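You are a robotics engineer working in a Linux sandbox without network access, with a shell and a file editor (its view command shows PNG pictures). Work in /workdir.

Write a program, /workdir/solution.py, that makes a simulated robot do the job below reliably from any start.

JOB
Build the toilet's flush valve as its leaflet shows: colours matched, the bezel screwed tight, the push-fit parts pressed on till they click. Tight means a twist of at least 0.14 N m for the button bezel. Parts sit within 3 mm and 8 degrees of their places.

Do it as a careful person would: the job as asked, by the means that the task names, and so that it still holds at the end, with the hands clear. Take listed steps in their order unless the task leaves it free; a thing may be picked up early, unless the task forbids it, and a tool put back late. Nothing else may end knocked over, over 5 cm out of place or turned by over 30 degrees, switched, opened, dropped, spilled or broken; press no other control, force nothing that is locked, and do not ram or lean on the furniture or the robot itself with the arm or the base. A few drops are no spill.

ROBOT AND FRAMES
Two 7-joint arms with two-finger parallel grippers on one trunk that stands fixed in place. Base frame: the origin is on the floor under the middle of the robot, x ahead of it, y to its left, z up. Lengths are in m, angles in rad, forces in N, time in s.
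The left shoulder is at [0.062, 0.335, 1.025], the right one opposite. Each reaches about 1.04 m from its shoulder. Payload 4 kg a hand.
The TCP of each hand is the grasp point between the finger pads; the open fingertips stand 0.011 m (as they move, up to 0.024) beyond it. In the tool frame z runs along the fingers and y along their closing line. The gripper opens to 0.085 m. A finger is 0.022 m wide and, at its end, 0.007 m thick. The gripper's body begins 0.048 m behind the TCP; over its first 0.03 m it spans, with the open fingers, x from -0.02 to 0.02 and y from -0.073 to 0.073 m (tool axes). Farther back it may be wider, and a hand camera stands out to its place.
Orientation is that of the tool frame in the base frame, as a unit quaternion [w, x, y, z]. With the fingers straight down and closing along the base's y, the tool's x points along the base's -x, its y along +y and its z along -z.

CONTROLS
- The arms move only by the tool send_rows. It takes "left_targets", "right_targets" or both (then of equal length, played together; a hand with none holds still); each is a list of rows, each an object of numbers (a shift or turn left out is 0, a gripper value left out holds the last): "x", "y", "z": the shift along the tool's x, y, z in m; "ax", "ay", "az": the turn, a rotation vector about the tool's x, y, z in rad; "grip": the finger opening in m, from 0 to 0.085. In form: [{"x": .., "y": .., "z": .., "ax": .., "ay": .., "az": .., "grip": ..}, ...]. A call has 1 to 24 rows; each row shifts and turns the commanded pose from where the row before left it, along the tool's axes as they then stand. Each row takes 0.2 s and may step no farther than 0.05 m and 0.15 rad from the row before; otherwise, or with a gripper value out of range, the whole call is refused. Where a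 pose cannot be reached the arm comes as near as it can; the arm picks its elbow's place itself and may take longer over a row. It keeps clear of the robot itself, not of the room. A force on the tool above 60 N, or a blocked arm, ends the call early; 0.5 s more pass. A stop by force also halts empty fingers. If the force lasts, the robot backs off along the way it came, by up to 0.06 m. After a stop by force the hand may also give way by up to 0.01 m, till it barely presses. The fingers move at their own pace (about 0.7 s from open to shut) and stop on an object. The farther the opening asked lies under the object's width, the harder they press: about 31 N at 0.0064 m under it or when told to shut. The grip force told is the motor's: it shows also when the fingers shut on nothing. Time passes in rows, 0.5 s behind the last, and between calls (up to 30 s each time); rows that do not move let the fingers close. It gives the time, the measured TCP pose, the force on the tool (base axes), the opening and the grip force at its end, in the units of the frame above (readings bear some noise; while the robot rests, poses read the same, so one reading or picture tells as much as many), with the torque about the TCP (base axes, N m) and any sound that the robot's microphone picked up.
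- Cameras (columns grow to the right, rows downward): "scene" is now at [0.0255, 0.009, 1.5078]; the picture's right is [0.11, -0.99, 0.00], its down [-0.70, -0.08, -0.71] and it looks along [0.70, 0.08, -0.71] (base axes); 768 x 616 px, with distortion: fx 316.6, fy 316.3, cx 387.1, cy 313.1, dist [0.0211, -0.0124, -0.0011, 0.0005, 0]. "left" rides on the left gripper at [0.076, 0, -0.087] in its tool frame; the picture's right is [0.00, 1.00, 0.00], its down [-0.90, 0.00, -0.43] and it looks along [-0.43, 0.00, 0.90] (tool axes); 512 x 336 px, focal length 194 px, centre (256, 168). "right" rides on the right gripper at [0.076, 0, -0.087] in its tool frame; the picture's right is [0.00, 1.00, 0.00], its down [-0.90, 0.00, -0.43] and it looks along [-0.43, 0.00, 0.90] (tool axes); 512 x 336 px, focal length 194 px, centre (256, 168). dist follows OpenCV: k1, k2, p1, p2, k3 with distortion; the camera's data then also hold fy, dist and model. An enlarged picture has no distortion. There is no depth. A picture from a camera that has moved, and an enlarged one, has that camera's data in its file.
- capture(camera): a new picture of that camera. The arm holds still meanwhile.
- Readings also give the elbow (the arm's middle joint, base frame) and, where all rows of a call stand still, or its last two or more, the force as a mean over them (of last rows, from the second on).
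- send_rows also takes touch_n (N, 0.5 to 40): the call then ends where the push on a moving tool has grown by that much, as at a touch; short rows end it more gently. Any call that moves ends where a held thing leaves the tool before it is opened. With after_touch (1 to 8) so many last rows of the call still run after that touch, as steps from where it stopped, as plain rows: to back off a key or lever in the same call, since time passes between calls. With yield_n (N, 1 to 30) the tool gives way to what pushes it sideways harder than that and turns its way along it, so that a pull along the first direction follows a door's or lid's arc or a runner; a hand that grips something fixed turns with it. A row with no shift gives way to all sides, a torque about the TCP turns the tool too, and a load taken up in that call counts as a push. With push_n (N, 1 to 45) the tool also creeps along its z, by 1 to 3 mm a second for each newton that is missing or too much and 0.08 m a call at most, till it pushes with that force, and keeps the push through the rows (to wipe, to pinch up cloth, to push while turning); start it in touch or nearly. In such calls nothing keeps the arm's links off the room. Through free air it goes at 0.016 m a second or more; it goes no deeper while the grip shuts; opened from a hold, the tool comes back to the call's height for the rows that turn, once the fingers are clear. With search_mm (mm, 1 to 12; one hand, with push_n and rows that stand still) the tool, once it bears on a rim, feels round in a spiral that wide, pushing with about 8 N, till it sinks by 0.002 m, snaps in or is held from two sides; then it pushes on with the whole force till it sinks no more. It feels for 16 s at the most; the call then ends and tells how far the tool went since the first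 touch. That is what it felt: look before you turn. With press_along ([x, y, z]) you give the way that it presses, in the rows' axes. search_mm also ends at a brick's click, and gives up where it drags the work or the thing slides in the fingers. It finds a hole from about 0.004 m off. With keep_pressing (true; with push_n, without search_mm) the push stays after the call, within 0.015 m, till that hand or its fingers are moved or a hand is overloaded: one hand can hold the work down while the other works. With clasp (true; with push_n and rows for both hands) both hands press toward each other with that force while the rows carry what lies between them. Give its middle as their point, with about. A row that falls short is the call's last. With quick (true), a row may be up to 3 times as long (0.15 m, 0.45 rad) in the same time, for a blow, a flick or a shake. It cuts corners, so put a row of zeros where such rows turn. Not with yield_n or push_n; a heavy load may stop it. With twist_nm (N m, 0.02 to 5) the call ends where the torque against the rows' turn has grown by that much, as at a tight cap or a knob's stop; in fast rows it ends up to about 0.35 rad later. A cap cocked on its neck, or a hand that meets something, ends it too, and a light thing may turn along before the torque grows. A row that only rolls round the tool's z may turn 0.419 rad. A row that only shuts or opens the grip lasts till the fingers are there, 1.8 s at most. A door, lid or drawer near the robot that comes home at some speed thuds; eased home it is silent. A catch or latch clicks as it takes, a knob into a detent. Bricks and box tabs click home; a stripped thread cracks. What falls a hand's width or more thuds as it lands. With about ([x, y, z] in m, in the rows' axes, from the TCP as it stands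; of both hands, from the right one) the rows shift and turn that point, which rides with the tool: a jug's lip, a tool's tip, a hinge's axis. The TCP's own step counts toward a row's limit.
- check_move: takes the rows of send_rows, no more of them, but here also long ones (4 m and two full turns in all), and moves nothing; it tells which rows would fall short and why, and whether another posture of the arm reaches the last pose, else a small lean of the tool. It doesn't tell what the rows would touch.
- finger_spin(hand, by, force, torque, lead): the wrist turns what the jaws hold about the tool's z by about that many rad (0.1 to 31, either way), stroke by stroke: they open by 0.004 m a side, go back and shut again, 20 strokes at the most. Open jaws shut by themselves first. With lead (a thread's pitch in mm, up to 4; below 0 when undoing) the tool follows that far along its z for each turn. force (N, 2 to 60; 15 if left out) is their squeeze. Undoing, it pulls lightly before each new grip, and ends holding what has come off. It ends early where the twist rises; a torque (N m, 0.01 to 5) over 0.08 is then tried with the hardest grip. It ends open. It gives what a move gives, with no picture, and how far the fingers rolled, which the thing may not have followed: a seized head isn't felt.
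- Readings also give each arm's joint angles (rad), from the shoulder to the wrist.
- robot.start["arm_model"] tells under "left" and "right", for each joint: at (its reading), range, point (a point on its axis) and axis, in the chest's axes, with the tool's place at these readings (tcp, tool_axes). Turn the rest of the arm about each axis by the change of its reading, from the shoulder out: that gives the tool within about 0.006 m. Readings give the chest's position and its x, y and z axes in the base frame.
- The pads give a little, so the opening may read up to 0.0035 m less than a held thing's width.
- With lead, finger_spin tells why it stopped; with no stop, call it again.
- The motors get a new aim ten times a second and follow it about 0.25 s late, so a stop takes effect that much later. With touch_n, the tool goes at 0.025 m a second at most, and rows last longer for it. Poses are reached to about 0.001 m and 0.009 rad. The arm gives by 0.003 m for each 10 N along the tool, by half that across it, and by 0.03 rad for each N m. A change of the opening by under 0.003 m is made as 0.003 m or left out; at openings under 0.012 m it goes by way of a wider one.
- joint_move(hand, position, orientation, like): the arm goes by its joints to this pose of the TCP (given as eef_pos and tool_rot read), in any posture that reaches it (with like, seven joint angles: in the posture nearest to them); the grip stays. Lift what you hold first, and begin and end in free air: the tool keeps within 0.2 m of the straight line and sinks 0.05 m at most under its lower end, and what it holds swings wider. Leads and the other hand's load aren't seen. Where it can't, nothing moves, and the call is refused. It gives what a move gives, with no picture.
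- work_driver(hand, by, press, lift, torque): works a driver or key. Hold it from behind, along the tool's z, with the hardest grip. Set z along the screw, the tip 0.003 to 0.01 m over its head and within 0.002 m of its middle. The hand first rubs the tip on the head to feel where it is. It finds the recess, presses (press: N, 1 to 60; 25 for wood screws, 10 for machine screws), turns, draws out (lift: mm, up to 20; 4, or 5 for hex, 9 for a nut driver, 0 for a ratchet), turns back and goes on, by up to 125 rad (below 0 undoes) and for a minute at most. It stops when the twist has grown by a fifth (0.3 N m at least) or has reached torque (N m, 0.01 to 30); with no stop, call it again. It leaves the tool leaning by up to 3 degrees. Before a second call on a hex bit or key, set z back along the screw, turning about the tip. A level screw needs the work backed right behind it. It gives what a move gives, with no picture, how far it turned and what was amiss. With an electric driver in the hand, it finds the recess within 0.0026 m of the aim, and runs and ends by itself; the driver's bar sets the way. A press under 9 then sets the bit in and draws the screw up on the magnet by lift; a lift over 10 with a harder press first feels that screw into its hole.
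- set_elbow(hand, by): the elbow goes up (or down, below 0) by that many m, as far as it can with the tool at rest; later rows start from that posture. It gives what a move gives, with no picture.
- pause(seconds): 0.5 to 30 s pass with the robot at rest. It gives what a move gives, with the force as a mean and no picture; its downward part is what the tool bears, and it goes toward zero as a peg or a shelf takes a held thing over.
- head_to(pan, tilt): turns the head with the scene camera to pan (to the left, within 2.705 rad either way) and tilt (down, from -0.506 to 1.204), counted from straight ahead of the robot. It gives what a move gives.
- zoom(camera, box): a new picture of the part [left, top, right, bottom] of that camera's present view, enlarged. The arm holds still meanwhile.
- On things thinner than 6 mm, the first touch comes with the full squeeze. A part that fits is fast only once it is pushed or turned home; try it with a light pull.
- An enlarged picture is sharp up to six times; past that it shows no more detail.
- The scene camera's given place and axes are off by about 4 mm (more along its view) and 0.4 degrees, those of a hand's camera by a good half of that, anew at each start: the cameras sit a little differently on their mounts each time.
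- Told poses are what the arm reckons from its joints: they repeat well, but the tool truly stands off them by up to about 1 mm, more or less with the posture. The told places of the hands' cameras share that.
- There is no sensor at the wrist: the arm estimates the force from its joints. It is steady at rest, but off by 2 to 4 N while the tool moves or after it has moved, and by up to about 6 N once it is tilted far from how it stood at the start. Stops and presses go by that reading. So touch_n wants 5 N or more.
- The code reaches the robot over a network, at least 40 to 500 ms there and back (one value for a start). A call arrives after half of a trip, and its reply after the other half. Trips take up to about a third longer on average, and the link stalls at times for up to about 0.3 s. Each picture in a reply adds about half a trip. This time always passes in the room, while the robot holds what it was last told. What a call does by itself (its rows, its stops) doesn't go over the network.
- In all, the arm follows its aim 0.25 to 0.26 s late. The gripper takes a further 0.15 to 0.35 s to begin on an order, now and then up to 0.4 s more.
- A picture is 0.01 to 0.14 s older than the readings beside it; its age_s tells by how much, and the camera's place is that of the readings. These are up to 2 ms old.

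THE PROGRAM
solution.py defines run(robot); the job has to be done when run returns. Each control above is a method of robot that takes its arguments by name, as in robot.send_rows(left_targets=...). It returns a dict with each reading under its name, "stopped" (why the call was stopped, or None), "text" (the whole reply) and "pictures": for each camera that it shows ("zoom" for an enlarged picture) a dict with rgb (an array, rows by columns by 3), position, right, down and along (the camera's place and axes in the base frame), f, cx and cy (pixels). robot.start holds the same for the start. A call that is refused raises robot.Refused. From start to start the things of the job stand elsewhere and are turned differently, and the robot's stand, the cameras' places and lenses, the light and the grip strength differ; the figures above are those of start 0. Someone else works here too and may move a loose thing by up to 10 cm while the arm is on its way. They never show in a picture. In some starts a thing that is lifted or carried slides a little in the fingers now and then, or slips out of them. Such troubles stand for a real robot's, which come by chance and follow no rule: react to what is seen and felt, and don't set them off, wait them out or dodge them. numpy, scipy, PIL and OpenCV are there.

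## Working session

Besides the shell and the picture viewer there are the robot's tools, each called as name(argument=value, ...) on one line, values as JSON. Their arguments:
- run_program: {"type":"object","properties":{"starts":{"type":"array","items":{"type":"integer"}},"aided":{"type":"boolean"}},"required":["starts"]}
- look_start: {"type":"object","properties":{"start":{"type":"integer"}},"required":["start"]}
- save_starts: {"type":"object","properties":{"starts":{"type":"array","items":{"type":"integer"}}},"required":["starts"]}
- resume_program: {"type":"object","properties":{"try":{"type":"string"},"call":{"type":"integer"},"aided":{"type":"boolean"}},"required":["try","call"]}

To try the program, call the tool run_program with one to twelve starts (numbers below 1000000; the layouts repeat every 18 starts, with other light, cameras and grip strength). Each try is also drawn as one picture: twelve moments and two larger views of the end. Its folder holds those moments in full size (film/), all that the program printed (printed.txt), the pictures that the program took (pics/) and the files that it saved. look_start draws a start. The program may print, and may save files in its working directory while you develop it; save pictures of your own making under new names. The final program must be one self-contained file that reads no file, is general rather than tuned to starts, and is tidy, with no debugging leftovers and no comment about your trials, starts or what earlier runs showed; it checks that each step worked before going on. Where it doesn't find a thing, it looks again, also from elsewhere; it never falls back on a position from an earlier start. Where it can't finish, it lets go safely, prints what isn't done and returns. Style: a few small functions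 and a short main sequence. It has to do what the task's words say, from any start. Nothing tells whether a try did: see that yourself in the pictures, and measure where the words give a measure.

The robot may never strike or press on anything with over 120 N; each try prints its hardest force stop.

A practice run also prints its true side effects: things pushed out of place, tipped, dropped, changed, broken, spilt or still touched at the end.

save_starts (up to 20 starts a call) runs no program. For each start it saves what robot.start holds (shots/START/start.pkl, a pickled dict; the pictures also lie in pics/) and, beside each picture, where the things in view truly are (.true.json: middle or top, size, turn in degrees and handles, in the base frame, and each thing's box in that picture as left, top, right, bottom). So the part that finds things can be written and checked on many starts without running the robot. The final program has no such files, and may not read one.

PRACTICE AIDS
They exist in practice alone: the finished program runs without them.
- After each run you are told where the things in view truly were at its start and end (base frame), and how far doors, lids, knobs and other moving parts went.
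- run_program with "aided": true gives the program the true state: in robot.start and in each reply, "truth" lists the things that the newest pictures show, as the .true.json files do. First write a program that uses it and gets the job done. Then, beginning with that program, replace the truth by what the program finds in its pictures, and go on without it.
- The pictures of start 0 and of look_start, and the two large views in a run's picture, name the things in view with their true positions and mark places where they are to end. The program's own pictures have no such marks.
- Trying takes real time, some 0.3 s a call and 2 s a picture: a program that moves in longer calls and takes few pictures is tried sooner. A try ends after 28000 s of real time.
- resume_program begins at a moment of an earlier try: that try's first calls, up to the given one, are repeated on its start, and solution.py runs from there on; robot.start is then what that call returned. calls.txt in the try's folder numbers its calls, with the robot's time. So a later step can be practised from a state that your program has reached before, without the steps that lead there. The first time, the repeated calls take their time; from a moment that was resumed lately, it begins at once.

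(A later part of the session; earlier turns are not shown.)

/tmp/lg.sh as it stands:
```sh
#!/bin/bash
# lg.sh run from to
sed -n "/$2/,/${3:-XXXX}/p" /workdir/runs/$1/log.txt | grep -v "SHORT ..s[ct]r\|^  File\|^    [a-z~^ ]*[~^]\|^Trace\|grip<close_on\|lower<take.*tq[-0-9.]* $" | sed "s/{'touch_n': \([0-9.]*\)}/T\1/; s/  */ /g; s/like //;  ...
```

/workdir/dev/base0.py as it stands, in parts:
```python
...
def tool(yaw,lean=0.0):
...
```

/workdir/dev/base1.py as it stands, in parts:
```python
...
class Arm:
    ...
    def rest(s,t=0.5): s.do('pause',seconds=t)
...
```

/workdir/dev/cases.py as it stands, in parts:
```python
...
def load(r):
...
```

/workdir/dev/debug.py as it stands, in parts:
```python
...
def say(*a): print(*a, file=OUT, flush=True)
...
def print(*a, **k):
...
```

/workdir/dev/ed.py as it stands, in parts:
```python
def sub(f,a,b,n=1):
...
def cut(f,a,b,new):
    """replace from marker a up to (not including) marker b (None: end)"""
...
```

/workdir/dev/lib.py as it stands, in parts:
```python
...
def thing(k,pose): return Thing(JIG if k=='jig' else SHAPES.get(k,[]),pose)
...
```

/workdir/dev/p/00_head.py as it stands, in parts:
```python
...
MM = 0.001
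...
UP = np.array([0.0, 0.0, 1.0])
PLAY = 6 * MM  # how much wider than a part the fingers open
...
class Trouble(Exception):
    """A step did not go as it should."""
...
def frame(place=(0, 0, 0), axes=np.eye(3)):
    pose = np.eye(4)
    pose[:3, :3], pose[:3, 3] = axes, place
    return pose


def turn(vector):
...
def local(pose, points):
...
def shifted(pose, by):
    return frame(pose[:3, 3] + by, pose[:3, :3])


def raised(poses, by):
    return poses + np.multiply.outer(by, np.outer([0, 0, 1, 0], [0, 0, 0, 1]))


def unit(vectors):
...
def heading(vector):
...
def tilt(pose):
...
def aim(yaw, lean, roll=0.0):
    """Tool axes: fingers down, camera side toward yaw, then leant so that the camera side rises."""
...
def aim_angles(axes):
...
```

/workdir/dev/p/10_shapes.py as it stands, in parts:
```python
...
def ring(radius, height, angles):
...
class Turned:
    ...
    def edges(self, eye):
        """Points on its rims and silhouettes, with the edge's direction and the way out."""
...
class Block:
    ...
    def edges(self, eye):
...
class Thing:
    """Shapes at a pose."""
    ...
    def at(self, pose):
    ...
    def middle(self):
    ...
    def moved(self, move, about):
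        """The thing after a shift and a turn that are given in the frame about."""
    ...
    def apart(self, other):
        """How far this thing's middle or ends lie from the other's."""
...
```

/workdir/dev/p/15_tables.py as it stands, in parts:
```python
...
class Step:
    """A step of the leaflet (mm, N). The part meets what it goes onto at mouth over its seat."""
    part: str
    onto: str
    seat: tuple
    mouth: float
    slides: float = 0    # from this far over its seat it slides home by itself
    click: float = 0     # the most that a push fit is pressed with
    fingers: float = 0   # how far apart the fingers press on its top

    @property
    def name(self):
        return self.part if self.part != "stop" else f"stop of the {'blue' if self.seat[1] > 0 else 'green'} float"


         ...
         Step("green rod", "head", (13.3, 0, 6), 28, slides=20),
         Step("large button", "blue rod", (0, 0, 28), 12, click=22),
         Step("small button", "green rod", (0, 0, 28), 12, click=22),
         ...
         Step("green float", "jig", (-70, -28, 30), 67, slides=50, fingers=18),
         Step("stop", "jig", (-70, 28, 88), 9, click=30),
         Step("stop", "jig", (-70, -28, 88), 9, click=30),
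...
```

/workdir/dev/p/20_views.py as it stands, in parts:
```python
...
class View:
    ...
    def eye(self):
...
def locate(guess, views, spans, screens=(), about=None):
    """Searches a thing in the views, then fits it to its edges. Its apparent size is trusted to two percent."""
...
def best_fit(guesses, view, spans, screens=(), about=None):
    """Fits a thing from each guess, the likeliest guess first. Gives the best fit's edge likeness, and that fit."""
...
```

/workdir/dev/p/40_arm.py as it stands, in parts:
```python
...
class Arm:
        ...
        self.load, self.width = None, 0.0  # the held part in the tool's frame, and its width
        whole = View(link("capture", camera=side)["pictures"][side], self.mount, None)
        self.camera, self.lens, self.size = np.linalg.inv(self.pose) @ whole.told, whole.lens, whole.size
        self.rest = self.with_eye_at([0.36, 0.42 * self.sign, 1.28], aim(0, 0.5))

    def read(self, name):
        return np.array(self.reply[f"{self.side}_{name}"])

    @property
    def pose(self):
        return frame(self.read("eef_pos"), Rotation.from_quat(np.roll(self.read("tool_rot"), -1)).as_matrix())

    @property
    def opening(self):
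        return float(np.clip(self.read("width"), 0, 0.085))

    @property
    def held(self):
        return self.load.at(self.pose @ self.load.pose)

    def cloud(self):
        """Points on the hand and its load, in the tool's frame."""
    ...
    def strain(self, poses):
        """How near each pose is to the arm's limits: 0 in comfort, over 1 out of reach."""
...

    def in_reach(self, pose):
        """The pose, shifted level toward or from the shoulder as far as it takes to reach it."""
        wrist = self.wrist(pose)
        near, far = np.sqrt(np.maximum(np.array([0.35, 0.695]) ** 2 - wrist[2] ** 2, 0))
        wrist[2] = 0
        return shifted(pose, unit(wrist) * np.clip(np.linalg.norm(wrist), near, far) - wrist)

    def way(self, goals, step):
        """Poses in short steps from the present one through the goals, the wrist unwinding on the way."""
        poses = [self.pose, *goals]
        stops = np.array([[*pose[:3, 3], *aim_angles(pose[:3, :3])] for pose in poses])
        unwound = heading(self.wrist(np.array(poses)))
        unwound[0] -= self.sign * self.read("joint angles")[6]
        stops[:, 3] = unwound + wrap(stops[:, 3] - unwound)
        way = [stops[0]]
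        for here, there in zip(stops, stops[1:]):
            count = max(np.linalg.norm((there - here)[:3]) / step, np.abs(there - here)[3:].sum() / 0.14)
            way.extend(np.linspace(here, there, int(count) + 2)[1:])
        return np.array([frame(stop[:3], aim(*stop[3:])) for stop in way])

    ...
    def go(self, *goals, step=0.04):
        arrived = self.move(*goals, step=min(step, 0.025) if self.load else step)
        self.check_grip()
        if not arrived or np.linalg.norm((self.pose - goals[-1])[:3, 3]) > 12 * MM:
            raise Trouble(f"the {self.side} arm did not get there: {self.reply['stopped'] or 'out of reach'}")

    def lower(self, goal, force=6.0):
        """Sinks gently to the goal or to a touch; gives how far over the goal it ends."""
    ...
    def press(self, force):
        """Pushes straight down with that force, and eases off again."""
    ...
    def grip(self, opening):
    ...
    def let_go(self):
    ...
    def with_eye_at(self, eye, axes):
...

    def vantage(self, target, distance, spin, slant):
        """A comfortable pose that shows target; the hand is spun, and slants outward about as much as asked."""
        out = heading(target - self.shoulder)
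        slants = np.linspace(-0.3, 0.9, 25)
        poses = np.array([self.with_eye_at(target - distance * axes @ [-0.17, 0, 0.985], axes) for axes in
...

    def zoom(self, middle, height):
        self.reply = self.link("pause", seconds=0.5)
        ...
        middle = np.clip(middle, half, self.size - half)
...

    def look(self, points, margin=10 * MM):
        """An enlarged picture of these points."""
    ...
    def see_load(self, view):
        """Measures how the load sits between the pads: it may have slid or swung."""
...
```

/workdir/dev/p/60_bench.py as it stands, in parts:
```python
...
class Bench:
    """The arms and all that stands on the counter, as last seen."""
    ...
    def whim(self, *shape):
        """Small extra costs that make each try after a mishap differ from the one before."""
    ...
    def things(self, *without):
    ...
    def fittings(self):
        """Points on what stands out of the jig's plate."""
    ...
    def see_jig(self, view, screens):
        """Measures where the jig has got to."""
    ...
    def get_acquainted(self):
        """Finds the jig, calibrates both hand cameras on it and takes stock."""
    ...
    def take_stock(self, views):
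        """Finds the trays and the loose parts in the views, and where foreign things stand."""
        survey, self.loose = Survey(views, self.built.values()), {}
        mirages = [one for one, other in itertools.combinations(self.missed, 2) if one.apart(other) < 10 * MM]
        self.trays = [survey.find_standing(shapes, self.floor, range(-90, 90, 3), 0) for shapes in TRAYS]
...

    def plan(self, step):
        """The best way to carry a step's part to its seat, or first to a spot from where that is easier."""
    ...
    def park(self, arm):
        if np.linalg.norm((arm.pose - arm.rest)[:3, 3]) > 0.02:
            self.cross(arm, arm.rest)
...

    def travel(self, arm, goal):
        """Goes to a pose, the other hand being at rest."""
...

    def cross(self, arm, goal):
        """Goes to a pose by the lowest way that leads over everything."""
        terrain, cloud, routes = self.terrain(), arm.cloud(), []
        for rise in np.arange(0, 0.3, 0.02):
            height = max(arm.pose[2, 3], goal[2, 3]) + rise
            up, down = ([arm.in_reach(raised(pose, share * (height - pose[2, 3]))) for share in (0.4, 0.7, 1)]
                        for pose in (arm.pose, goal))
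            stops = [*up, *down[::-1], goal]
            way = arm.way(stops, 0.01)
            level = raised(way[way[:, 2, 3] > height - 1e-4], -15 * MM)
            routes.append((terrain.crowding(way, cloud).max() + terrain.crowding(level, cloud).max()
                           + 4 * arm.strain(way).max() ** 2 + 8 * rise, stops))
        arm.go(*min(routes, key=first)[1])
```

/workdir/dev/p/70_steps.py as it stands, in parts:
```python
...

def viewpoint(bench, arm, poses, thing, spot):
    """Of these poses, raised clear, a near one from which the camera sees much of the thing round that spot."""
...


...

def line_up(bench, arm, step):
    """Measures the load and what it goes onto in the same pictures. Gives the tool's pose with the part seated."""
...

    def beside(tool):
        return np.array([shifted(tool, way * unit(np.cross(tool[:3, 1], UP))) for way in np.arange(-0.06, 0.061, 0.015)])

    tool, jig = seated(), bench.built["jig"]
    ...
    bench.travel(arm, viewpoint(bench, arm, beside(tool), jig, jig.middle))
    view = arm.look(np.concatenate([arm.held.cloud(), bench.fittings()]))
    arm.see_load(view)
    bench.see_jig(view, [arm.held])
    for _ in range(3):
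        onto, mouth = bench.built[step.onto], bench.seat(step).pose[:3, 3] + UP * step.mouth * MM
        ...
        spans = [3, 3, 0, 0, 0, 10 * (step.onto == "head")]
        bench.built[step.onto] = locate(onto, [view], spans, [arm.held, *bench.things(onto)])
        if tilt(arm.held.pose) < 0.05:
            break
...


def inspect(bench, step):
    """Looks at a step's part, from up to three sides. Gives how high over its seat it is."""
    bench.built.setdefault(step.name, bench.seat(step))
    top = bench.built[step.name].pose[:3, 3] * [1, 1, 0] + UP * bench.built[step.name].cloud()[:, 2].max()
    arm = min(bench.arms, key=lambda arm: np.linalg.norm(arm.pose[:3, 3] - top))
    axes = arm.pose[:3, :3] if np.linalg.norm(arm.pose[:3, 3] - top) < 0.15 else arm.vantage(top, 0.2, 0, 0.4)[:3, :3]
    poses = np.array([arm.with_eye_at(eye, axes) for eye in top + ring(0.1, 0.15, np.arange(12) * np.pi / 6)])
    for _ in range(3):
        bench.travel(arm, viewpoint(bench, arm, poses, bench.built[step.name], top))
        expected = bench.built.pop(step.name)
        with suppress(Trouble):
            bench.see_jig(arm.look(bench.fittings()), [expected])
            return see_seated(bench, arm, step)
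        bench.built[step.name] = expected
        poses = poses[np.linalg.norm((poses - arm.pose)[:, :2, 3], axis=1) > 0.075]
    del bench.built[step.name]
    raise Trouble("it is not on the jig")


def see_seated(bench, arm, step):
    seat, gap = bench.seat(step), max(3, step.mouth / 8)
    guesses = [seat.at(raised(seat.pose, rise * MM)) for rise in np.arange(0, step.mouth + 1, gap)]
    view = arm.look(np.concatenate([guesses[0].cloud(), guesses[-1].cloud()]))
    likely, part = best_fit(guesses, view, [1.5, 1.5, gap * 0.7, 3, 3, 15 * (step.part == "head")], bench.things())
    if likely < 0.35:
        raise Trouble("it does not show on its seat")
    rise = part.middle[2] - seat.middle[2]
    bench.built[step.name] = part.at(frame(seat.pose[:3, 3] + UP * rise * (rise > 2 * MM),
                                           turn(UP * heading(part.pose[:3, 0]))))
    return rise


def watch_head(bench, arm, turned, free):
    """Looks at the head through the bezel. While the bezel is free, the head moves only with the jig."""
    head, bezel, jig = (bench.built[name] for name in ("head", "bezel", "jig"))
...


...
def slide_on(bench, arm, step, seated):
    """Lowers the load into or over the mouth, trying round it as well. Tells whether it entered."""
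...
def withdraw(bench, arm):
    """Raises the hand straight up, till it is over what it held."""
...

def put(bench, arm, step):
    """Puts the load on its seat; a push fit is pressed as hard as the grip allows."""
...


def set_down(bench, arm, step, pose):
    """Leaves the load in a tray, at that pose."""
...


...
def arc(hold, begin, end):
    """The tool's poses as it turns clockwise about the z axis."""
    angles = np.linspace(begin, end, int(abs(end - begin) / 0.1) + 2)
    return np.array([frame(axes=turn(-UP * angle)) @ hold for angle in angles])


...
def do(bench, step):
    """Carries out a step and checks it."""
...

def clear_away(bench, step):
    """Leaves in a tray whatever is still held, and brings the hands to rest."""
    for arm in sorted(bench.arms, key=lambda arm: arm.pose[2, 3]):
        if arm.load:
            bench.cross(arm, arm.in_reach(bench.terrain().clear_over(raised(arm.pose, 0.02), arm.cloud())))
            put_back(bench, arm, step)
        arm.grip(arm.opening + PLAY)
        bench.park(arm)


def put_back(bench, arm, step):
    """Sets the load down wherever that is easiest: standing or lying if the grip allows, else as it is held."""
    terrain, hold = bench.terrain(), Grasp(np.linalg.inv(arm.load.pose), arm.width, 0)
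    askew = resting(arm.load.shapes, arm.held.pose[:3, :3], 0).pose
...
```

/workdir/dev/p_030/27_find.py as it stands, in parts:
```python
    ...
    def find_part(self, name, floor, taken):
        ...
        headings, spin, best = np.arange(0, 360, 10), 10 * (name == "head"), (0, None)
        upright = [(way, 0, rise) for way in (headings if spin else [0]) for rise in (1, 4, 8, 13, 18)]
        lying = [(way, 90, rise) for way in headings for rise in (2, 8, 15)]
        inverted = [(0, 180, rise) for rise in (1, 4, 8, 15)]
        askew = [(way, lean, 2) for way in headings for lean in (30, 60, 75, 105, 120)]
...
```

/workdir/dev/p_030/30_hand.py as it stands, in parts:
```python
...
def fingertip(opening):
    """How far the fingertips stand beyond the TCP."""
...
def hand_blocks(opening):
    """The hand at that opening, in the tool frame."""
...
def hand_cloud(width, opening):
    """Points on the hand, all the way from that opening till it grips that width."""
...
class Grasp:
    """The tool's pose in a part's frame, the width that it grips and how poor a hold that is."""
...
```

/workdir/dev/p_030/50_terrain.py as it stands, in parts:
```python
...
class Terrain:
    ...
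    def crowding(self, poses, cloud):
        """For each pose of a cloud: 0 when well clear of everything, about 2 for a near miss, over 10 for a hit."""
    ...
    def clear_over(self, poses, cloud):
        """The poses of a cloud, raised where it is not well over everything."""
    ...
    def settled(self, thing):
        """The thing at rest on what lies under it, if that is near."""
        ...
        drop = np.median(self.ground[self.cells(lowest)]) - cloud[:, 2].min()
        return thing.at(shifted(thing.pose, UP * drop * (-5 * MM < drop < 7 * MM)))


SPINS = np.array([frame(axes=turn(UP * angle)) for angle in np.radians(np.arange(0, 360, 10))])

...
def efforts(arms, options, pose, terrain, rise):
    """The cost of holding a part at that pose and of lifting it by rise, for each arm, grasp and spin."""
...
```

```bash
cd /workdir; cp -r dev/p dev/p_032; cat > /tmp/e1.py <<'EOF'
exec(open('/workdir/dev/ed.py').read())
sub('00_head.py','''    pose = np.eye(4)
    pose[:3, :3], pose[:3, 3] = axes, place
    return pose
''','''    """A pose, or many."""
    pose = np.zeros((*np.broadcast_shapes(np.shape(place)[:-1], np.shape(axes)[:-2]), 4, 4))
    pose[..., :3, :3], pose[..., :3, 3], pose[..., 3, 3] = axes, place, 1
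    return pose
''')
sub('00_head.py','''    return frame(pose[:3, 3] + by, pose[:3, :3])


def raised(poses, by):
    return poses + np.multiply.outer(by, np.outer([0, 0, 1, 0], [0, 0, 0, 1]))
''','''    return frame(pose[..., :3, 3] + by, pose[..., :3, :3])


def raised(pose, by):
    return shifted(pose, np.multiply.outer(by, UP))


def distance(pose, other):
    return np.linalg.norm((pose - other)[..., :3, 3], axis=-1)
''')
cut('40_arm.py','    def in_reach(','    def way(','''    def in_reach(self, pose, about=None):
        """The pose, slanted outward or inward about a point (else the TCP) as far as it takes to reach it."""
        about, slants = pose[:3, 3] if about is None else about, np.arange(-12, 25) / 20
        axes = turn(np.outer(slants, unit(np.cross(about - self.shoulder, UP))))
        poses = frame(about - axes @ about, axes) @ pose
        return poses[np.argmin(abs(slants) + 3 * np.maximum(self.strain(poses), 0.7))]

''')
sub('40_arm.py','np.linalg.norm((self.pose - goals[-1])[:3, 3]) > 12 * MM','distance(self.pose, goals[-1]) > 12 * MM')
cut('60_bench.py','    def cross(',None,'''    def cross(self, arm, goal):
        """Goes to a pose by the lowest way that leads well over everything and stays within reach."""
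        terrain, cloud, routes = self.terrain(), arm.cloud(), []
        for height in min(arm.pose[2, 3], goal[2, 3]) + np.arange(0, 0.36, 0.02):
            tops = [raised(pose, height - pose[2, 3]) for pose in (arm.pose, goal) if pose[2, 3] < height - MM]
            stops = [*map(arm.in_reach, arm.way([*tops, goal], 0.075)[1:-1]), goal]
            way = arm.way(stops, 0.01)
            spare = np.minimum(0.4 * np.minimum(distance(way, arm.pose), distance(way, goal)), 0.02)
            routes.append((terrain.crowding(raised(way, -spare), cloud).sum() + 8 * height
                           + 20 * max(arm.strain(way).max(), 0.9), stops))
        arm.go(*min(routes, key=first)[1])
''')
sub('60_bench.py','np.linalg.norm((arm.pose - arm.rest)[:3, 3]) > 0.02','distance(arm.pose, arm.rest) > 0.02')
sub('60_bench.py','if one.apart(other) < 10 * MM]','if distance(one.pose, other.pose) < 10 * MM]')
sub('50_terrain.py','SPINS = np.array([frame(axes=turn(UP * angle)) for angle in np.radians(np.arange(0, 360, 10))])','SPINS = frame(axes=turn(np.outer(np.radians(np.arange(0, 360, 10)), UP)))')
EOF
python /tmp/e1.py; grep -n "in_reach\|frame(axes\|np.array(\[frame" dev/p/*.py | cut -c1-190; /tmp/lg.sh 032_start14 "== stop of the blue" "stock" 170 | head -60
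```

```text
dev/p/27_find.py:35:    thing = Thing(shapes, frame(axes=axes))
dev/p/40_arm.py:71:    def in_reach(self, pose, about=None):
dev/p/40_arm.py:89:        return np.array([frame(stop[:3], aim(*stop[3:])) for stop in way])
dev/p/50_terrain.py:74:SPINS = frame(axes=turn(np.outer(np.radians(np.arange(0, 360, 10)), UP)))
dev/p/60_bench.py:160:            stops = [*map(arm.in_reach, arm.way([*tops, goal], 0.075)[1:-1]), goal]
dev/p/70_steps.py:7:    poses = np.array([arm.in_reach(pose) for pose in bench.terrain().clear_over(poses, arm.cloud())])
dev/p/70_steps.py:25:    bench.travel(arm, arm.in_reach(raised(bench.terrain().clear_over(part.pose @ plan.tool, cloud), gap)))
dev/p/70_steps.py:100:    guess = head.at(head.pose @ frame(axes=turn(-UP * doubt)))
dev/p/70_steps.py:235:    return np.array([frame(axes=turn(-UP * angle)) @ hold for angle in angles])
dev/p/70_steps.py:298:            bench.cross(arm, arm.in_reach(bench.terrain().clear_over(raised(arm.pose, 0.02), arm.cloud())))
== stop of the blue float call 783 cpu 185
 plan 4.3 right aim[ 1.4 0.45 -0. ] flaw 1.3 w0.016 
 pic179 look_over stop 0.66 moved [0.5 0.3 0. ] err[ 0.2 -0.6 0.5] tilt 0.0/0
 plan 4.3 right aim[ 1.4 0.45 -0. ] flaw 1.3 w0.016 
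 pic180 look_over stop 0.65 moved [ 0.1 0. -0. ] err[ 0.4 -0.6 0.5] tilt 0.0/0
 pic181 see_load stop 0.29 moved [-0.2 -2.4 -9.2] err[-1.1 -2.2 -9.8] tilt 1.3/1
 pic181 see_jig jig 0.59 moved [-0.1 -0.2 -0. ] err[ 0. -0.9 0.4] tilt 0.0/0 yaw 126.7/127.0
 pic182 see_load stop 0.47 moved [ 0.5 0.7 -0.2] err[-0.6 -2.1 -9.6] tilt 1.8/1
 pic182 line_up jig 0.40 moved [0.7 0.4 0. ] err[ 0.7 -0.5 0.4] tilt 0.0/0 yaw 126.7/127.0
 slide_on seated z127.7 aim[1. 0.4 0. ] mouth 9
 [808] t1359 lower<slide_on T10 z127.1 w15.2 f[-0.3 -0.2 4.7] 
 in: True off [ 1.1 -0.2 -0.5]
 [809] t1362 press<put T14 z120.3 w15.2 f[-0.4 1.4 2.6] TOUCH row 12
 pic183 see_jig jig 0.58 moved [-0.3 0.1 0. ] err[ 0.4 -0.4 0.4] tilt 0.0/0 yaw 127.1/127.0
 pic184 see_seated stop 0.14 moved [ 0.3 -0. 9. ] err[-31.5 -1.1 65.5] tilt 0.0/84
 TROUBLE 816 ['see_seated', 'inspect', 'inspect'] it does not show on its seat
 pic185 see_jig jig 0.54 moved [-0.2 -0.5 -0. ] err[ 0.3 -0.9 0.4] tilt 0.0/0 yaw 127.1/127.0
 pic186 see_seated stop 0.15 moved [ 0.3 -0.3 6.1] err[-31.6 -2. 62.5] tilt 0.0/84
 TROUBLE 821 ['see_seated', 'inspect', 'inspect'] it does not show on its seat
 pic187 see_jig jig 0.53 moved [0.6 0.3 0. ] err[ 0.9 -0.7 0.4] tilt 0.0/0 yaw 127.1/127.0
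 pic188 see_seated stop 0.06 moved [0.2 0.1 3.1] err[-31.1 -1.3 59.6] tilt 0.1/84
 TROUBLE 826 ['see_seated', 'inspect', 'inspect'] it does not show on its seat
 TROUBLE 826 ['inspect', 'inspect', 'do'] it is not on the jig
 unwind right [-2.2 0.7 -2.5 1.9 0.6 1.3 -0.4] [-0.3 -0.4 0.2 1.9 -0.1 1.2 0.5] [ 0.336 -0.42 1.165]
 pic207 see_jig jig 0.56 moved [-0.3 0.3 0. ] err[ 0.2 -0.6 0.4] tilt 0.0/0 yaw 127.1/127.0
 pic208 see_seated stop 0.14 moved [ 0.4 -0.1 8.9] err[-31.5 -1.4 65.3] tilt 0.1/84
 TROUBLE 895 ['see_seated', 'inspect', 'inspect'] it does not show on its seat
 pic209 see_jig jig 0.58 moved [ 0.6 -0.4 0. ] err[ 0.8 -1. 0.4] tilt 0.0/0 yaw 127.0/127.0
 pic210 see_seated stop 0.04 moved [-0.1 0.1 8.9] err[-31.5 -1.7 65.3] tilt 0.1/84
 TROUBLE 900 ['see_seated', 'inspect', 'inspect'] it does not show on its seat
 pic211 see_jig jig 0.57 moved [-0.2 0.7 0. ] err[ 0.6 -0.3 0.4] tilt 0.0/0 yaw 127.1/127.0
 pic212 see_seated stop 0.15 moved [ 0. -0.2 5.9] err[-31.5 -1.2 62.4] tilt 0.1/84
 TROUBLE 905 ['see_seated', 'inspect', 'inspect'] it does not show on its seat
 TROUBLE 905 ['inspect', 'inspect', 'look_again'] it is not on the jig
 stock err[ 0.6 -0.3 0.4] tilt 0.0/0 yaw 127.1/127.0 ['stop of the green float err[ 97.6 9.9 -31.5] tilt 0.0/84']
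== stop of the blue float call 905 cpu 240
 plan 4.0 right aim[ 1.57 0.3 -0. ] flaw 1.0 w0.016 
 pic213 look_over stop 0.60 moved [0.4 0.3 0. ] err[ 0.5 -1.2 0.5] tilt 0.0/0
 plan 4.0 right aim[ 1.57 0.3 -0. ] flaw 1.0 w0.016 
 pic214 look_over stop 0.63 moved [-0.1 0. 0. ] err[ 0.3 -1.1 0.5] tilt 0.0/0
 pic215 see_load stop 0.53 moved [ 0.6 -0.1 -0.3] err[-0. -0.5 -1. ] tilt 0.3/1
 pic215 see_jig jig 0.55 moved [-0.1 -0.2 0. ] err[ 0.6 -0.4 0.4] tilt 0.0/0 yaw 126.5/127.0
 pic216 see_load stop 0.62 moved [-0.1 -0.1 0. ] err[ 0.5 -1.1 -0.7] tilt 0.6/0
 pic216 line_up jig 0.26 moved [-0.9 -0.4 -0. ] err[-0.3 -0.8 0.4] tilt 0.0/0 yaw 126.5/127.0
 slide_on seated z116.3 aim[ 0.82 0.3 -0. ] mouth 9
 [929] t1576 lower<slide_on T10 z116.9 w16.1 f[-0.2 -1.3 6.5] 
 in: True off [-0.1 -0.4 0.6]
 [930] t1578 press<put T14 z115.5 w16.1 f[-0.2 1.1 3.6] heard: snap | TOUCH row 7
 pic217 see_jig jig 0.58 moved [ 0.3 -0.1 0. ] err[ 0. -0.9 0.4] tilt 0.0/0 yaw 126.6/127.0
 pic218 see_seated stop 0.69 moved [-0.1 -0. -0. ] err[ 0.2 -0.8 -0.5] tilt 0.1/0
 rise -0.0
== ABSENT stop of the green float
 pic219 see_jig jig 0.59 moved [-0.3 0.3 0. ] err[-0.3 -0.7 0.4] tilt 0.0/0 yaw 126.7/127.0
 pic220 see_seated stop 0.02 moved [0. 0. 9.] err[45. 33. 8.5] tilt 0.0/0
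 TROUBLE 942 ['see_seated', 'inspect', 'inspect'] it does not show on its seat
 pic221 see_jig jig 0.59 moved [-0.6 -0.4 0. ] err[-1. -1.1 0.4] tilt 0.0/0 yaw 127.4/127.0
 pic222 see_seated stop 0.06 moved [ 0. -0.1 8.9] err[44.8 33.2 8.4] tilt 0.1/0
 TROUBLE 947 ['see_seated', 'inspect', 'inspect'] it does not show on its seat
 pic223 see_jig jig 0.52 moved [0.7 0.2 0. ] err[-0.2 -0.8 0.4] tilt 0.0/0 yaw 126.7/127.0
 pic224 see_seated stop 0.05 moved [0.1 0. 9.1] err[45.2 32.8 8.6] tilt 0.0/0
```

```bash
cd /workdir; export OMP_NUM_THREADS=1; python /tmp/f.py 2 1.4 032_start0:59,159 032_start6:459,459r; /tmp/lg.sh 032_start0 "== cage" "== head" 150 | head -24
```

```text
== cage call 214 cpu 99
 plan 1.5 left aim[0.88 0.67 0. ] flaw 0.0 w0.057 
 pic58 look_over cage 0.68 moved [1.1 0.2 0. ] err[-1.3 -0.5 -0. ] tilt 89.0/90
 plan 1.5 left aim[ 0.88 0.65 -0. ] flaw 0.0 w0.057 
 pic59 look_over cage 0.14 moved [-9.6 -1. -0. ] err[18.2 9.6 -0.1] tilt 89.0/90
 TROUBLE 224 ['look_over', 'take', 'fetch'] it is not where it was seen
 unwind right [-2.1 0.7 -2.5 1.9 0.6 1.4 -0.4] [-0.3 -0.4 0.2 1.9 -0.2 1.2 0.5] [ 0.334 -0.422 1.167]
 pic78 see_jig jig 0.53 moved [-0.2 -0.4 -0. ] err[-1.3 0. 0.1] tilt 0.0/0 yaw 28.5/28.0
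 pic79 see_seated cage 0.07 moved [-0.2 0.3 5.8] err[ -12.5 -348.7 52.4] tilt 1.8/90
 TROUBLE 291 ['see_seated', 'inspect', 'inspect'] it does not show on its seat
 pic80 see_jig jig 0.59 moved [ 0.3 0.1 -0. ] err[-1. 0.1 0.1] tilt 0.0/0 yaw 28.5/28.0
 pic81 see_seated cage 0.09 moved [ 0.3 -0.4 5.8] err[ -11.8 -349.3 52.4] tilt 2.0/90
 TROUBLE 296 ['see_seated', 'inspect', 'inspect'] it does not show on its seat
 pic82 see_jig jig 0.54 moved [-0.3 0. -0. ] err[-1.4 0.2 0.1] tilt 0.0/0 yaw 28.4/28.0
 pic83 see_seated cage 0.06 moved [-0.1 -0.1 3.1] err[ -12.4 -349. 49.7] tilt 0.5/90
 TROUBLE 301 ['see_seated', 'inspect', 'inspect'] it does not show on its seat
 TROUBLE 301 ['inspect', 'inspect', 'look_again'] it is not on the jig
 stock err[-1.4 0.2 0.1] tilt 0.0/0 yaw 28.4/28.0 ['cage err[-1.8 -0.2 -0.1] tilt 89.7/90', 'green rod err[-0.8 -1. 0.4] tilt 121.8/118']
== cage call 301 cpu 163
 plan 2.3 left aim[-2.29 -0.67 0. ] flaw 0.0 w0.057 
 pic84 look_over cage 0.67 moved [1.2 0.8 0. ] err[-0.6 0.6 -0. ] tilt 90.5/90
 plan 2.4 left aim[-2.29 -0.68 0. ] flaw 0.1 w0.057 
 pic85 look_over cage 0.68 moved [ 0.2 -0.2 -0. ] err[-0.4 0.3 -0.1] tilt 90.4/90
 pic86 see_load cage 0.51 moved [-0.5 0.2 -0.2] err[-1.3 -0.2 -0.5] tilt 0.7/1
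```

View /tmp/a.png

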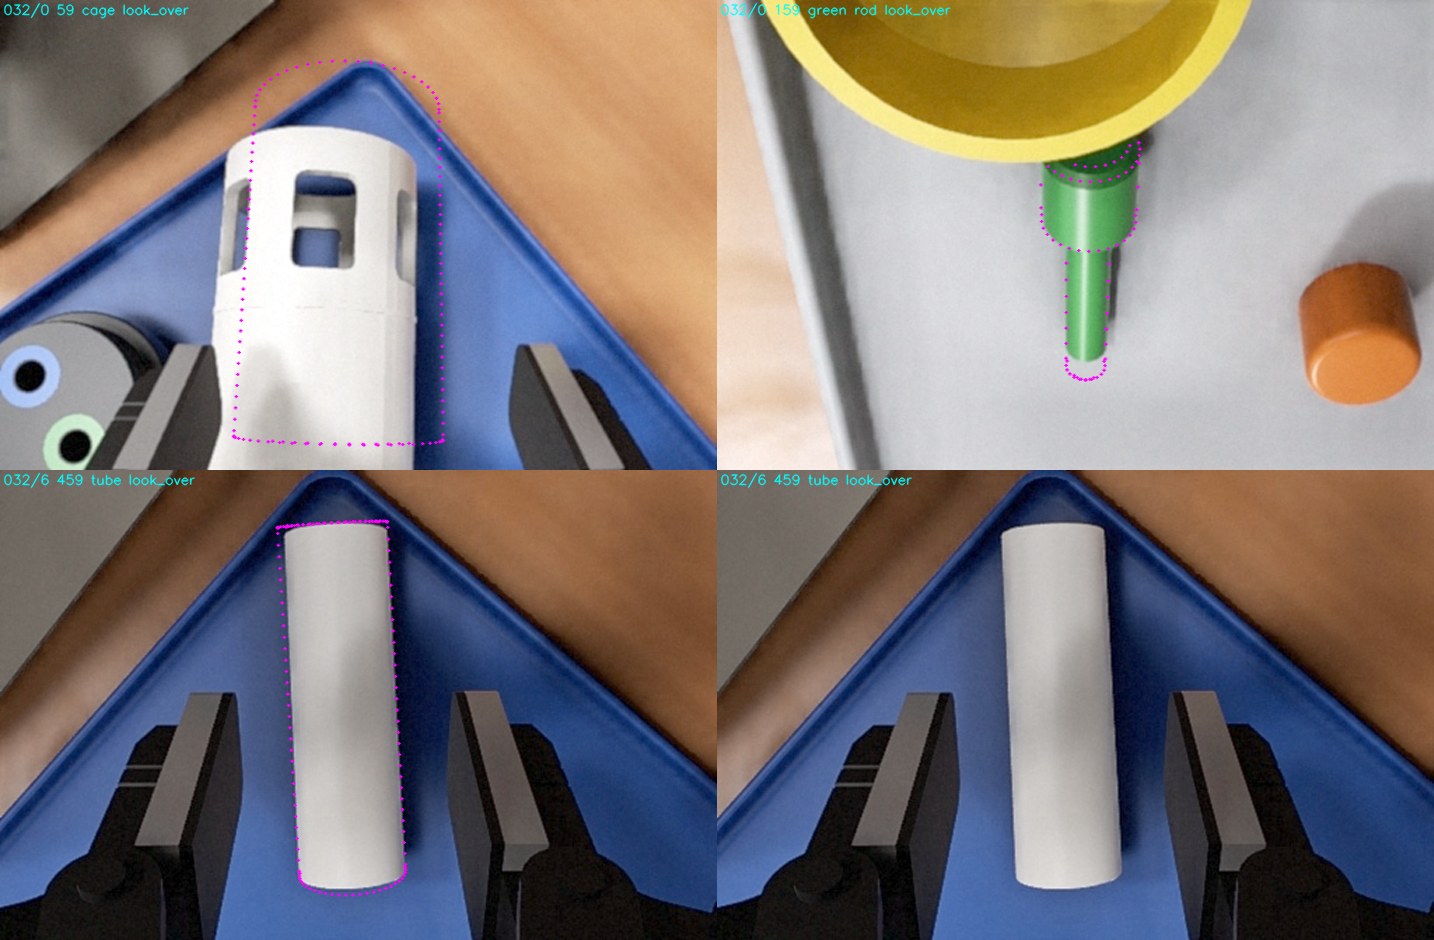

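```bash
cd /workdir; cat > /tmp/e2.py <<'EOF'
exec(open('/workdir/dev/ed.py').read())
cut('40_arm.py','    def vantage(','    def zoom(','''    def vantage(self, target, far, spin, slant):
        """A comfortable pose that shows target; the hand is spun, and slants outward about as much as asked."""
        out = heading(target - self.shoulder)
        axes = aim(out, slant) @ turn(-UP * spin)
        return self.in_reach(self.with_eye_at(target - far * axes @ [-0.17, 0, 0.985], axes), target)

''')
cut('70_steps.py','def viewpoint(','def line_up(','''def hovering(terrain, arm, poses, spot):
    """The poses, raised clear of everything and slanted about that spot where they would be out of reach."""
    poses = [arm.in_reach(pose, spot) for pose in terrain.clear_over(poses, arm.cloud())]
    return terrain.clear_over(np.array(poses), arm.cloud())


def viewpoint(bench, arm, wanted, thing, spot):
    """Of these poses, raised clear, a near one from which the camera sees much of the thing round that spot."""
    poses, seen = hovering(bench.terrain(), arm, wanted, spot), []
    for pose in poses:
        screens = [Thing(hand_blocks(arm.opening), pose), *bench.things(thing)]
        screens += [arm.load.at(pose @ arm.load.pose)] if arm.load else []
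        points, _ = thing.edges((pose @ arm.camera)[:3, 3], screens)
        ahead = local(pose @ arm.camera, points)
        shown = (np.abs(ahead[:, :2]) < ahead[:, 2:] * [1.1, 0.7]).all(1)
        seen.append(np.sum(shown * np.exp(-np.linalg.norm(points - spot, axis=1) / 0.015)))
    far = distance(poses @ arm.camera, frame(spot)) + 0.7 * distance(poses, frame(spot))
    slant = np.linalg.norm((poses - wanted)[:, :3, 2], axis=1)
    costs = far / 0.08 - np.log(np.array(seen) + 0.1) + 2 * arm.strain(poses) ** 4 + 5 * slant
    return poses[np.argmin(costs + bench.whim(len(poses)))]


def look_over(bench, step, plan, gap):
    """Hovers over a loose part and measures where it is."""
    arm, part = plan.arm, bench.loose[step]
    hover = bench.terrain().clear_over(part.pose @ plan.tool, hand_cloud(plan.grasp.width, plan.grasp.width + PLAY))
    bench.travel(arm, arm.in_reach(raised(hover, gap)) if gap else hover)
    arm.grip(plan.grasp.width + PLAY)
    view, about = arm.look(part.cloud(), 14 * MM), frame(part.middle, turn(UP * heading(part.pose[:3, 2])))
    guesses, spans = [part], [7, 7, 0, 0, 0, 10 * (step.part == "head")]
    if tilt(part.pose) > 0.01:
        below, spans = bench.terrain(part), [7, 7, 1, 0, 3, 10]
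        guesses += [below.settled(part.moved(np.radians([0, 0, 0, 0, tip, 0]), about)) for tip in (-10, -5, 5, 10)]
    likely, found = best_fit(guesses, view, spans, bench.things(part), about)
    if likely < 0.35:
        bench.missed.append(part)
        raise Trouble("it is not where it was seen")
    bench.loose[step] = found


''')
sub('50_terrain.py','(-5 * MM < drop < 7 * MM)','(-9 * MM < drop < 9 * MM)')
sub('70_steps.py','''        return np.array([shifted(tool, way * unit(np.cross(tool[:3, 1], UP))) for way in np.arange(-0.06, 0.061, 0.015)])
''','''        return shifted(tool, np.outer(np.linspace(-0.06, 0.06, 9), unit(np.cross(tool[:3, 1], UP))))
''')
sub('70_steps.py','''    view = arm.look(np.concatenate([arm.held.cloud(), bench.fittings()]))
    arm.see_load(view)
    bench.see_jig(view, [arm.held])
''','''    arm.see_load(arm.look(arm.held.cloud()))
    bench.see_jig(arm.look(bench.fittings()), [arm.held])
''')
sub('70_steps.py','''        bench.built[step.onto] = locate(onto, [view], spans, [arm.held, *bench.things(onto)])
''','''        likely, onto = best_fit([onto], view, spans, [arm.held, *bench.things(onto)])
        if likely < 0.1:
            raise Trouble("its seat does not show")
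        bench.built[step.onto] = onto
''')
cut('70_steps.py','def inspect(','def watch_head(','''def inspect(bench, step):
    """Looks at a step's part, from up to three sides. Gives how high over its seat it is."""
    bench.built.setdefault(step.name, bench.seat(step))
    top = bench.built[step.name].pose[:3, 3] * [1, 1, 0] + UP * bench.built[step.name].cloud()[:, 2].max()
    arm = min(bench.arms, key=lambda arm: distance(arm.pose, frame(top)))
    axes = (arm.pose if distance(arm.pose, frame(top)) < 0.15 else arm.vantage(top, 0.2, 0, 0.4))[:3, :3]
    poses = arm.with_eye_at(top + ring(0.1, 0.15, np.arange(12) * np.pi / 6), axes)
    for doubt in 1, 2, 3:
        bench.travel(arm, viewpoint(bench, arm, poses, bench.built[step.name], top))
        expected = bench.built.pop(step.name)
        with suppress(Trouble):
            bench.see_jig(arm.look(bench.fittings()), [expected])
            return see_seated(bench, arm, step, doubt)
        bench.built[step.name] = expected
        poses = poses[np.argsort(distance(poses, arm.pose))[3:]]
    del bench.built[step.name]
    raise Trouble("it is not on the jig")


def see_seated(bench, arm, step, doubt):
    seat, gap = bench.seat(step), max(3, step.mouth / 8)
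    guesses = [seat.at(raised(seat.pose, rise * MM)) for rise in np.arange(0, step.mouth + 1, gap)]
    view = arm.look(np.concatenate([guesses[0].cloud(), guesses[-1].cloud()]))
    spans = [1 + doubt / 2, 1 + doubt / 2, gap * 0.7, 3 * doubt, 3 * doubt, 15 * (step.part == "head")]
    likely, part = best_fit(guesses, view, spans, bench.things())
    if likely < 0.42:
        raise Trouble("it does not show on its seat")
    rise = part.middle[2] - seat.middle[2]
    bench.built[step.name] = part.at(frame(seat.pose[:3, 3] + UP * rise * (rise > 2 * MM),
                                           turn(UP * heading(part.pose[:3, 0]))))
    return rise


''')
cut('70_steps.py','def put(','def set_down(','''def press_in_grip(bench, arm, step):
    """Presses a push fit as hard as the grip allows. Tells whether it may be let go; if not, lifts it off."""
    for force in (14, 19) if step.wobbly else (14,):
        if step.click and bench.link.clicks < 1:
            arm.press(force)
    if step.wobbly and bench.link.clicks < 1:
        withdraw(bench, arm)
        return False
    return True


def put(bench, arm, step):
    """Puts the load on its seat."""
    if not any(slide_on(bench, arm, step, line_up(bench, arm, step)) and press_in_grip(bench, arm, step)
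               for _ in range(3)):
        raise Trouble("it does not go on")
    arm.let_go()
    bench.built[step.name] = bench.seat(step)
    withdraw(bench, arm)


''')
sub('15_tables.py','''    fingers: float = 0   # how far apart the fingers press on its top
''','''    fingers: float = 0   # how far apart the fingers press on its top
    wobbly: bool = False  # it does not stand on its seat till it has clicked
''')
sub('15_tables.py','click=22)','click=22, wobbly=True)',2)
sub('15_tables.py','9, click=30)','9, click=22, wobbly=True)',2)
cut('70_steps.py','def clear_away(','def put_back(','''def clear_away(bench, step):
    """Leaves in a tray whatever is still held, and brings the hands to rest."""
    for arm in sorted(bench.arms, key=lambda arm: arm.pose[2, 3]):
        if not arm.load:
            arm.grip(arm.opening + PLAY)
        with suppress(Trouble):
            withdraw(bench, arm)
        if arm.load:
            put_back(bench, arm, step)
        bench.park(arm)


''')
sub('70_steps.py','''    angles = np.linspace(begin, end, int(abs(end - begin) / 0.1) + 2)
    return np.array([frame(axes=turn(-UP * angle)) @ hold for angle in angles])
''','''    return frame(axes=turn(np.outer(np.linspace(begin, end, int(abs(end - begin) / 0.1) + 2), -UP))) @ hold
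''')
sub('60_bench.py','''        mirages = [one for one, other in itertools.combinations(self.missed, 2) if distance(one.pose, other.pose) < 10 * MM]
''','''        twice = itertools.combinations(self.missed, 2) if self.mishaps % 2 == 0 else ()
        mirages = [one for one, other in twice if np.linalg.norm(one.middle - other.middle) < 10 * MM]
''')
sub('60_bench.py','''        """Finds the trays and the loose parts in the views, and where foreign things stand."""
''','''        """Finds the trays, the loose parts and foreign things. Every other time, it skips what misled it twice."""
''')
sub('25_survey.py','for rise in (1, 4, 8, 13, 18)]','for rise in (1, 4, 8, 13, 18, 30)]')
sub('25_survey.py','for rise in (2, 8, 15)]','for rise in (2, 8, 15, 30)]')
sub('25_survey.py','for rise in (1, 4, 8, 15)]','for rise in (1, 4, 8, 15, 30)]')
EOF
python /tmp/e2.py
cat > /tmp/t9.py <<'EOF'
exec(open('/workdir/dev/lib.py').read())
for out,sl,sp in [(0.3,0.4,0.8),(-0.5,0.1,-1.3)]:
    a=turn(sl*np.array([np.sin(out),-np.cos(out),0]))@aim(out+sp,0); b=aim(out,sl)@turn(-UP*sp); print(np.abs(a-b).max())
EOF
python /tmp/t9.py; cat dev/exp2.py
```

```text
2.220446049250313e-16
2.220446049250313e-16

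def _run(robot):
    bench = Bench(robot)
    for arm in bench.arms:
        arm.go(raised(arm.pose, max(1.17 - arm.pose[2, 3], 0)))
    for arm in bench.arms[::-1]:
        arm.go(arm.with_eye_at([0.44, 0.33 * arm.sign, 1.28], aim(0, 0.5)))
    for arm in bench.arms:
        arm.go(arm.rest); say(arm.side, 'rest', arm.pose[:3, 3].round(3), arm.read('joint angles'), arm.read('elbow'))
        arm.reply = bench.link('set_elbow', hand=arm.side, by=0.3); say(' elbow', arm.read('joint angles'), arm.read('elbow'), extra(arm.reply))
        home = arm.read('joint angles')
        s = -1 if arm.side == 'right' else 1
        for like in ([3.07 * s, -0.67, 2.07 * s, *home[3:]], home, [-2.4 * s, -0.97, -1.8 * s, *home[3:]], home, [1.5, .3, 1.5, *home[3:]], home, [1.5, -.3, -1.5, *home[3:]], home):
            try:
                t = arm.reply['time_s']
                arm.reply = bench.link('joint_move', hand=arm.side, position=arm.read('eef_pos').tolist(), orientation=arm.read('tool_rot').tolist(), like=list(map(float, like)))
                say('  jm', np.round(like, 2), arm.read('joint angles'), arm.read('elbow'), round(arm.reply['time_s'] - t, 1), extra(arm.reply))
            except Trouble: passTraceback (most recent call last):
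  File "/tmp/e2.py", line 152, in <module>
    sub('25_survey.py','for rise in (1, 4, 8, 13, 18)]','for rise in (1, 4, 8, 13, 18, 30)]')
    ~~~^^^^^^^^^^^^^^^^^^^^^^^^^^^^^^^^^^^^^^^^^^^^^^^^^^^^^^^^^^^^^^^^^^^^^^^^^^^^^^^^^^^^^^
  File "<string>", line 2, in sub
AssertionError: ('25_survey.py', 'for rise in (1, 4, 8, 13, 18)]')
```

```bash
cd /workdir; cat > /tmp/e3.py <<'EOF'
exec(open('/workdir/dev/ed.py').read())
sub('27_find.py','for rise in (1, 4, 8, 13, 18)]','for rise in (1, 4, 8, 13, 18, 30)]')
sub('27_find.py','for rise in (2, 8, 15)]','for rise in (2, 8, 15, 30)]')
sub('27_find.py','for rise in (1, 4, 8, 15)]','for rise in (1, 4, 8, 15, 30)]')
sub('40_arm.py','''    @property
    def held(self):''','''    @property
    def at_rest(self):
        return distance(self.pose, self.rest) < 0.02

    @property
    def held(self):''')
sub('60_bench.py','if distance(arm.pose, arm.rest) > 0.02:','if not arm.at_rest:')
sub('70_steps.py','for arm in sorted(bench.arms, key=lambda arm: arm.pose[2, 3]):','for arm in sorted((arm for arm in bench.arms if not arm.at_rest), key=lambda arm: arm.pose[2, 3]):')
EOF
python /tmp/e3.py
cat > dev/exp3.py <<'EOF'

def press_on_top(bench, step, force):
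    part = bench.built[step.name]
    tip, top = fingertip(0), local(part.pose, part.cloud(2 * MM))[:, 2].max()
    options = [Grasp(frame([0, 27.3 * MM, top + 5 * MM] - aim(0, lean) @ [-11 * MM * np.sign(lean), 0, tip], aim(0, lean)),
                     0, 4 * abs(lean)) for lean in np.arange(-9, 10) / 10]
    costs = efforts(bench.arms, options, part.pose, bench.terrain(part), 0.02)
    arm, grasp, spin = np.unravel_index(costs.argmin(), costs.shape)
    arm, goal = bench.arms[arm], part.pose @ SPINS[spin] @ options[grasp].tool
    say('  top aim', aim_angles(goal[:3, :3]).round(2), (goal[2, 3] - bench.floor) * 1e3 - 5)
    bench.travel(arm, bench.terrain().clear_over(raised(goal, 0.02), arm.cloud()))
    arm.grip(0)
    arm.go(raised(goal, 8 * MM))
    arm.lower(raised(goal, -10 * MM))
    arm.look(part.cloud())
    before = bench.link.clicks
    for f in 12, 16, 20, 24, 28, 32, 40:
        if bench.link.clicks <= before:
            arm.press(f)
    arm.look(part.cloud())
    withdraw(bench, arm)
def _run(robot):
    bench = Bench(robot); bench.get_acquainted(); do(bench, bench.todo[0])
EOF
python dev/mk.py 032_start3:214 dev/exp3.py; grep -h "== cage" runs/032_*/log.txt
```

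```text
129508 [356.8]
== cage call 214 cpu 99
== cage call 301 cpu 163
== cage call 215 cpu 86
== cage call 215 cpu 88
== cage call 214 cpu 88
== cage call 215 cpu 89
```

resume_program(try="032_start3", call=214, aided=true)

```text
start 3: the program ran to its end; ended at 462 s after 61 calls; force stops 0; side effects: none; picture: runs/033_start3/film.png
truly, at the start (base frame, m): flush valve outlet middle [0.65, -0.058, 0.876], turned -87.0 degrees; seal washer middle [0.553, 0.17, 0.843], turned -90.0 degrees; lift piston middle [0.637, 0.218, 0.873], turned 93.0 degrees; blue float middle [0.64, -0.374, 0.854], turned -19.0 degrees; blue push rod middle [0.632, -0.42, 0.852], turned 150.0 degrees; green float middle [0.609, -0.3, 0.847], turned -90.0 degrees; green push rod middle [0.526, -0.326, 0.852], turned 154.0 degrees; valve cage middle [0.654, 0.341, 0.882], turned -90.0 degrees; valve head middle [0.552, 0.34, 0.849], turned -90.0 degrees; button bezel middle [0.552, 0.255, 0.841], turned -90.0 degrees; overflow tube middle [0.631, 0.152, 0.879], turned -178.0 degrees; overflow funnel middle [0.59, -0.231, 0.846], turned 173.0 degrees; float stop middle [0.658, -0.243, 0.834], turned -137.0 degrees; float stop middle [0.545, -0.388, 0.838], turned 22.0 degrees; large flush button middle [0.614, -0.494, 0.842], turned 31.0 degrees; small flush button middle [0.701, -0.464, 0.842], turned 86.0 degrees
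truly, at the end (base frame, m): flush valve outlet middle [0.651, -0.058, 0.876], turned -87.0 degrees; seal washer middle [0.65, -0.058, 0.86], turned -99.0 degrees; lift piston middle [0.65, -0.058, 0.904], turned 21.0 degrees; blue float middle [0.64, -0.374, 0.854], turned -19.0 degrees; blue push rod middle [0.632, -0.42, 0.852], turned 150.0 degrees; green float middle [0.609, -0.3, 0.847], turned -90.0 degrees; green push rod middle [0.526, -0.326, 0.852], turned 154.0 degrees; valve cage middle [0.651, -0.058, 0.909], turned -174.0 degrees; valve head middle [0.552, 0.34, 0.849], turned -90.0 degrees; button bezel middle [0.552, 0.255, 0.841], turned -90.0 degrees; overflow tube middle [0.631, 0.152, 0.879], turned -178.0 degrees; overflow funnel middle [0.59, -0.231, 0.846], turned 173.0 degrees; float stop middle [0.658, -0.243, 0.834], turned -137.0 degrees; float stop middle [0.545, -0.388, 0.838], turned 22.0 degrees; large flush button middle [0.614, -0.494, 0.842], turned 31.0 degrees; small flush button middle [0.701, -0.464, 0.842], turned 86.0 degrees
MB 222 cpu 12 pics 11 last cage
```

```bash
cd /workdir; /tmp/lg.sh 033_start3 "== cage" XXXX 150 | tail -22; n=$(python -c "import pickle;print(len(pickle.load(open('runs/033_start3/pics.pkl','rb'))))"); python /tmp/f.py 2 1.3 033_start3:$((n-4))r,$((n-3))r
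```

```text
 pic3 see_jig jig 0.58 moved [0.1 0.2 0. ] err[0.3 1.2 0.1] tilt 0.0/0 yaw -87.4/-87.0
 pic4 see_load cage 0.47 moved [-0.1 -0. 0. ] err[-0.8 0.8 -0.8] tilt 0.2/0
 pic4 line_up jig 0.70 moved [-0.1 -0.2 -0. ] err[0.2 0.9 0.1] tilt 0.0/0 yaw -87.4/-87.0
 slide_on seated z106.3 aim[0.04 0.45 0. ] mouth 6.5
 [245] t409 lower<slide_on T10 z107.4 w58.0 f[-1. 1.2 6. ] 
 in: True off [ 0.1 -0.5 1.1]
 [246] t411 press<press_in_grip T14 z107.4 w58.0 f[-0.4 0.8 3.2] TOUCH row 8
 pic5 see_jig jig 0.61 moved [ 0.3 -0.3 0. ] err[0.6 0.7 0.1] tilt 0.0/0 yaw -87.1/-87.0
 pic6 see_seated cage 0.65 moved [-0.3 -0.8 0.8] err[-0.8 -0.1 -0.6] tilt 0.4/0
 rise 0.8
 top aim [ 0.23 0.3 -0. ] 156.6936220493863
 [258] t430 lower<press_on_top T6.0 z157.9 w0.0 f[1.7 0.3 1.4] TOUCH row 8
 [261] t434 press<press_on_top T12 z157.6 w0.0 f[1.9 0.5 2.3] TOUCH row 9
 [262] t436 press<press_on_top T16 z157.4 w0.0 f[1.5 0.4 2.2] TOUCH row 10
 [263] t439 press<press_on_top T20 z157.1 w0.0 f[1.2 0.4 3. ] TOUCH row 12
 [264] t443 press<press_on_top T24 z155.7 w0.0 f[1.6 0.4 2. ] TOUCH row 14
 [265] t446 press<press_on_top T28 z155.5 w0.0 f[ 0.6 -0.5 2.3] TOUCH row 16
 [266] t450 press<press_on_top T32 z155.4 w0.0 f[ 0.9 -0.4 2.4] TOUCH row 17
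 [267] t455 press<press_on_top T40 z155.5 w0.0 f[-0.3 -1.4 3.7] TOUCH row 20
 pic9 see_jig jig 0.50 moved [ 0.3 -1.4 -0. ] err[-0.2 -0.7 0.1] tilt 0.0/0 yaw -87.5/-87.0
 pic10 see_seated cage 0.67 moved [-0.3 0.6 0.6] err[-0.5 -0.1 -0.7] tilt 0.2/0
 rise 0.6
```

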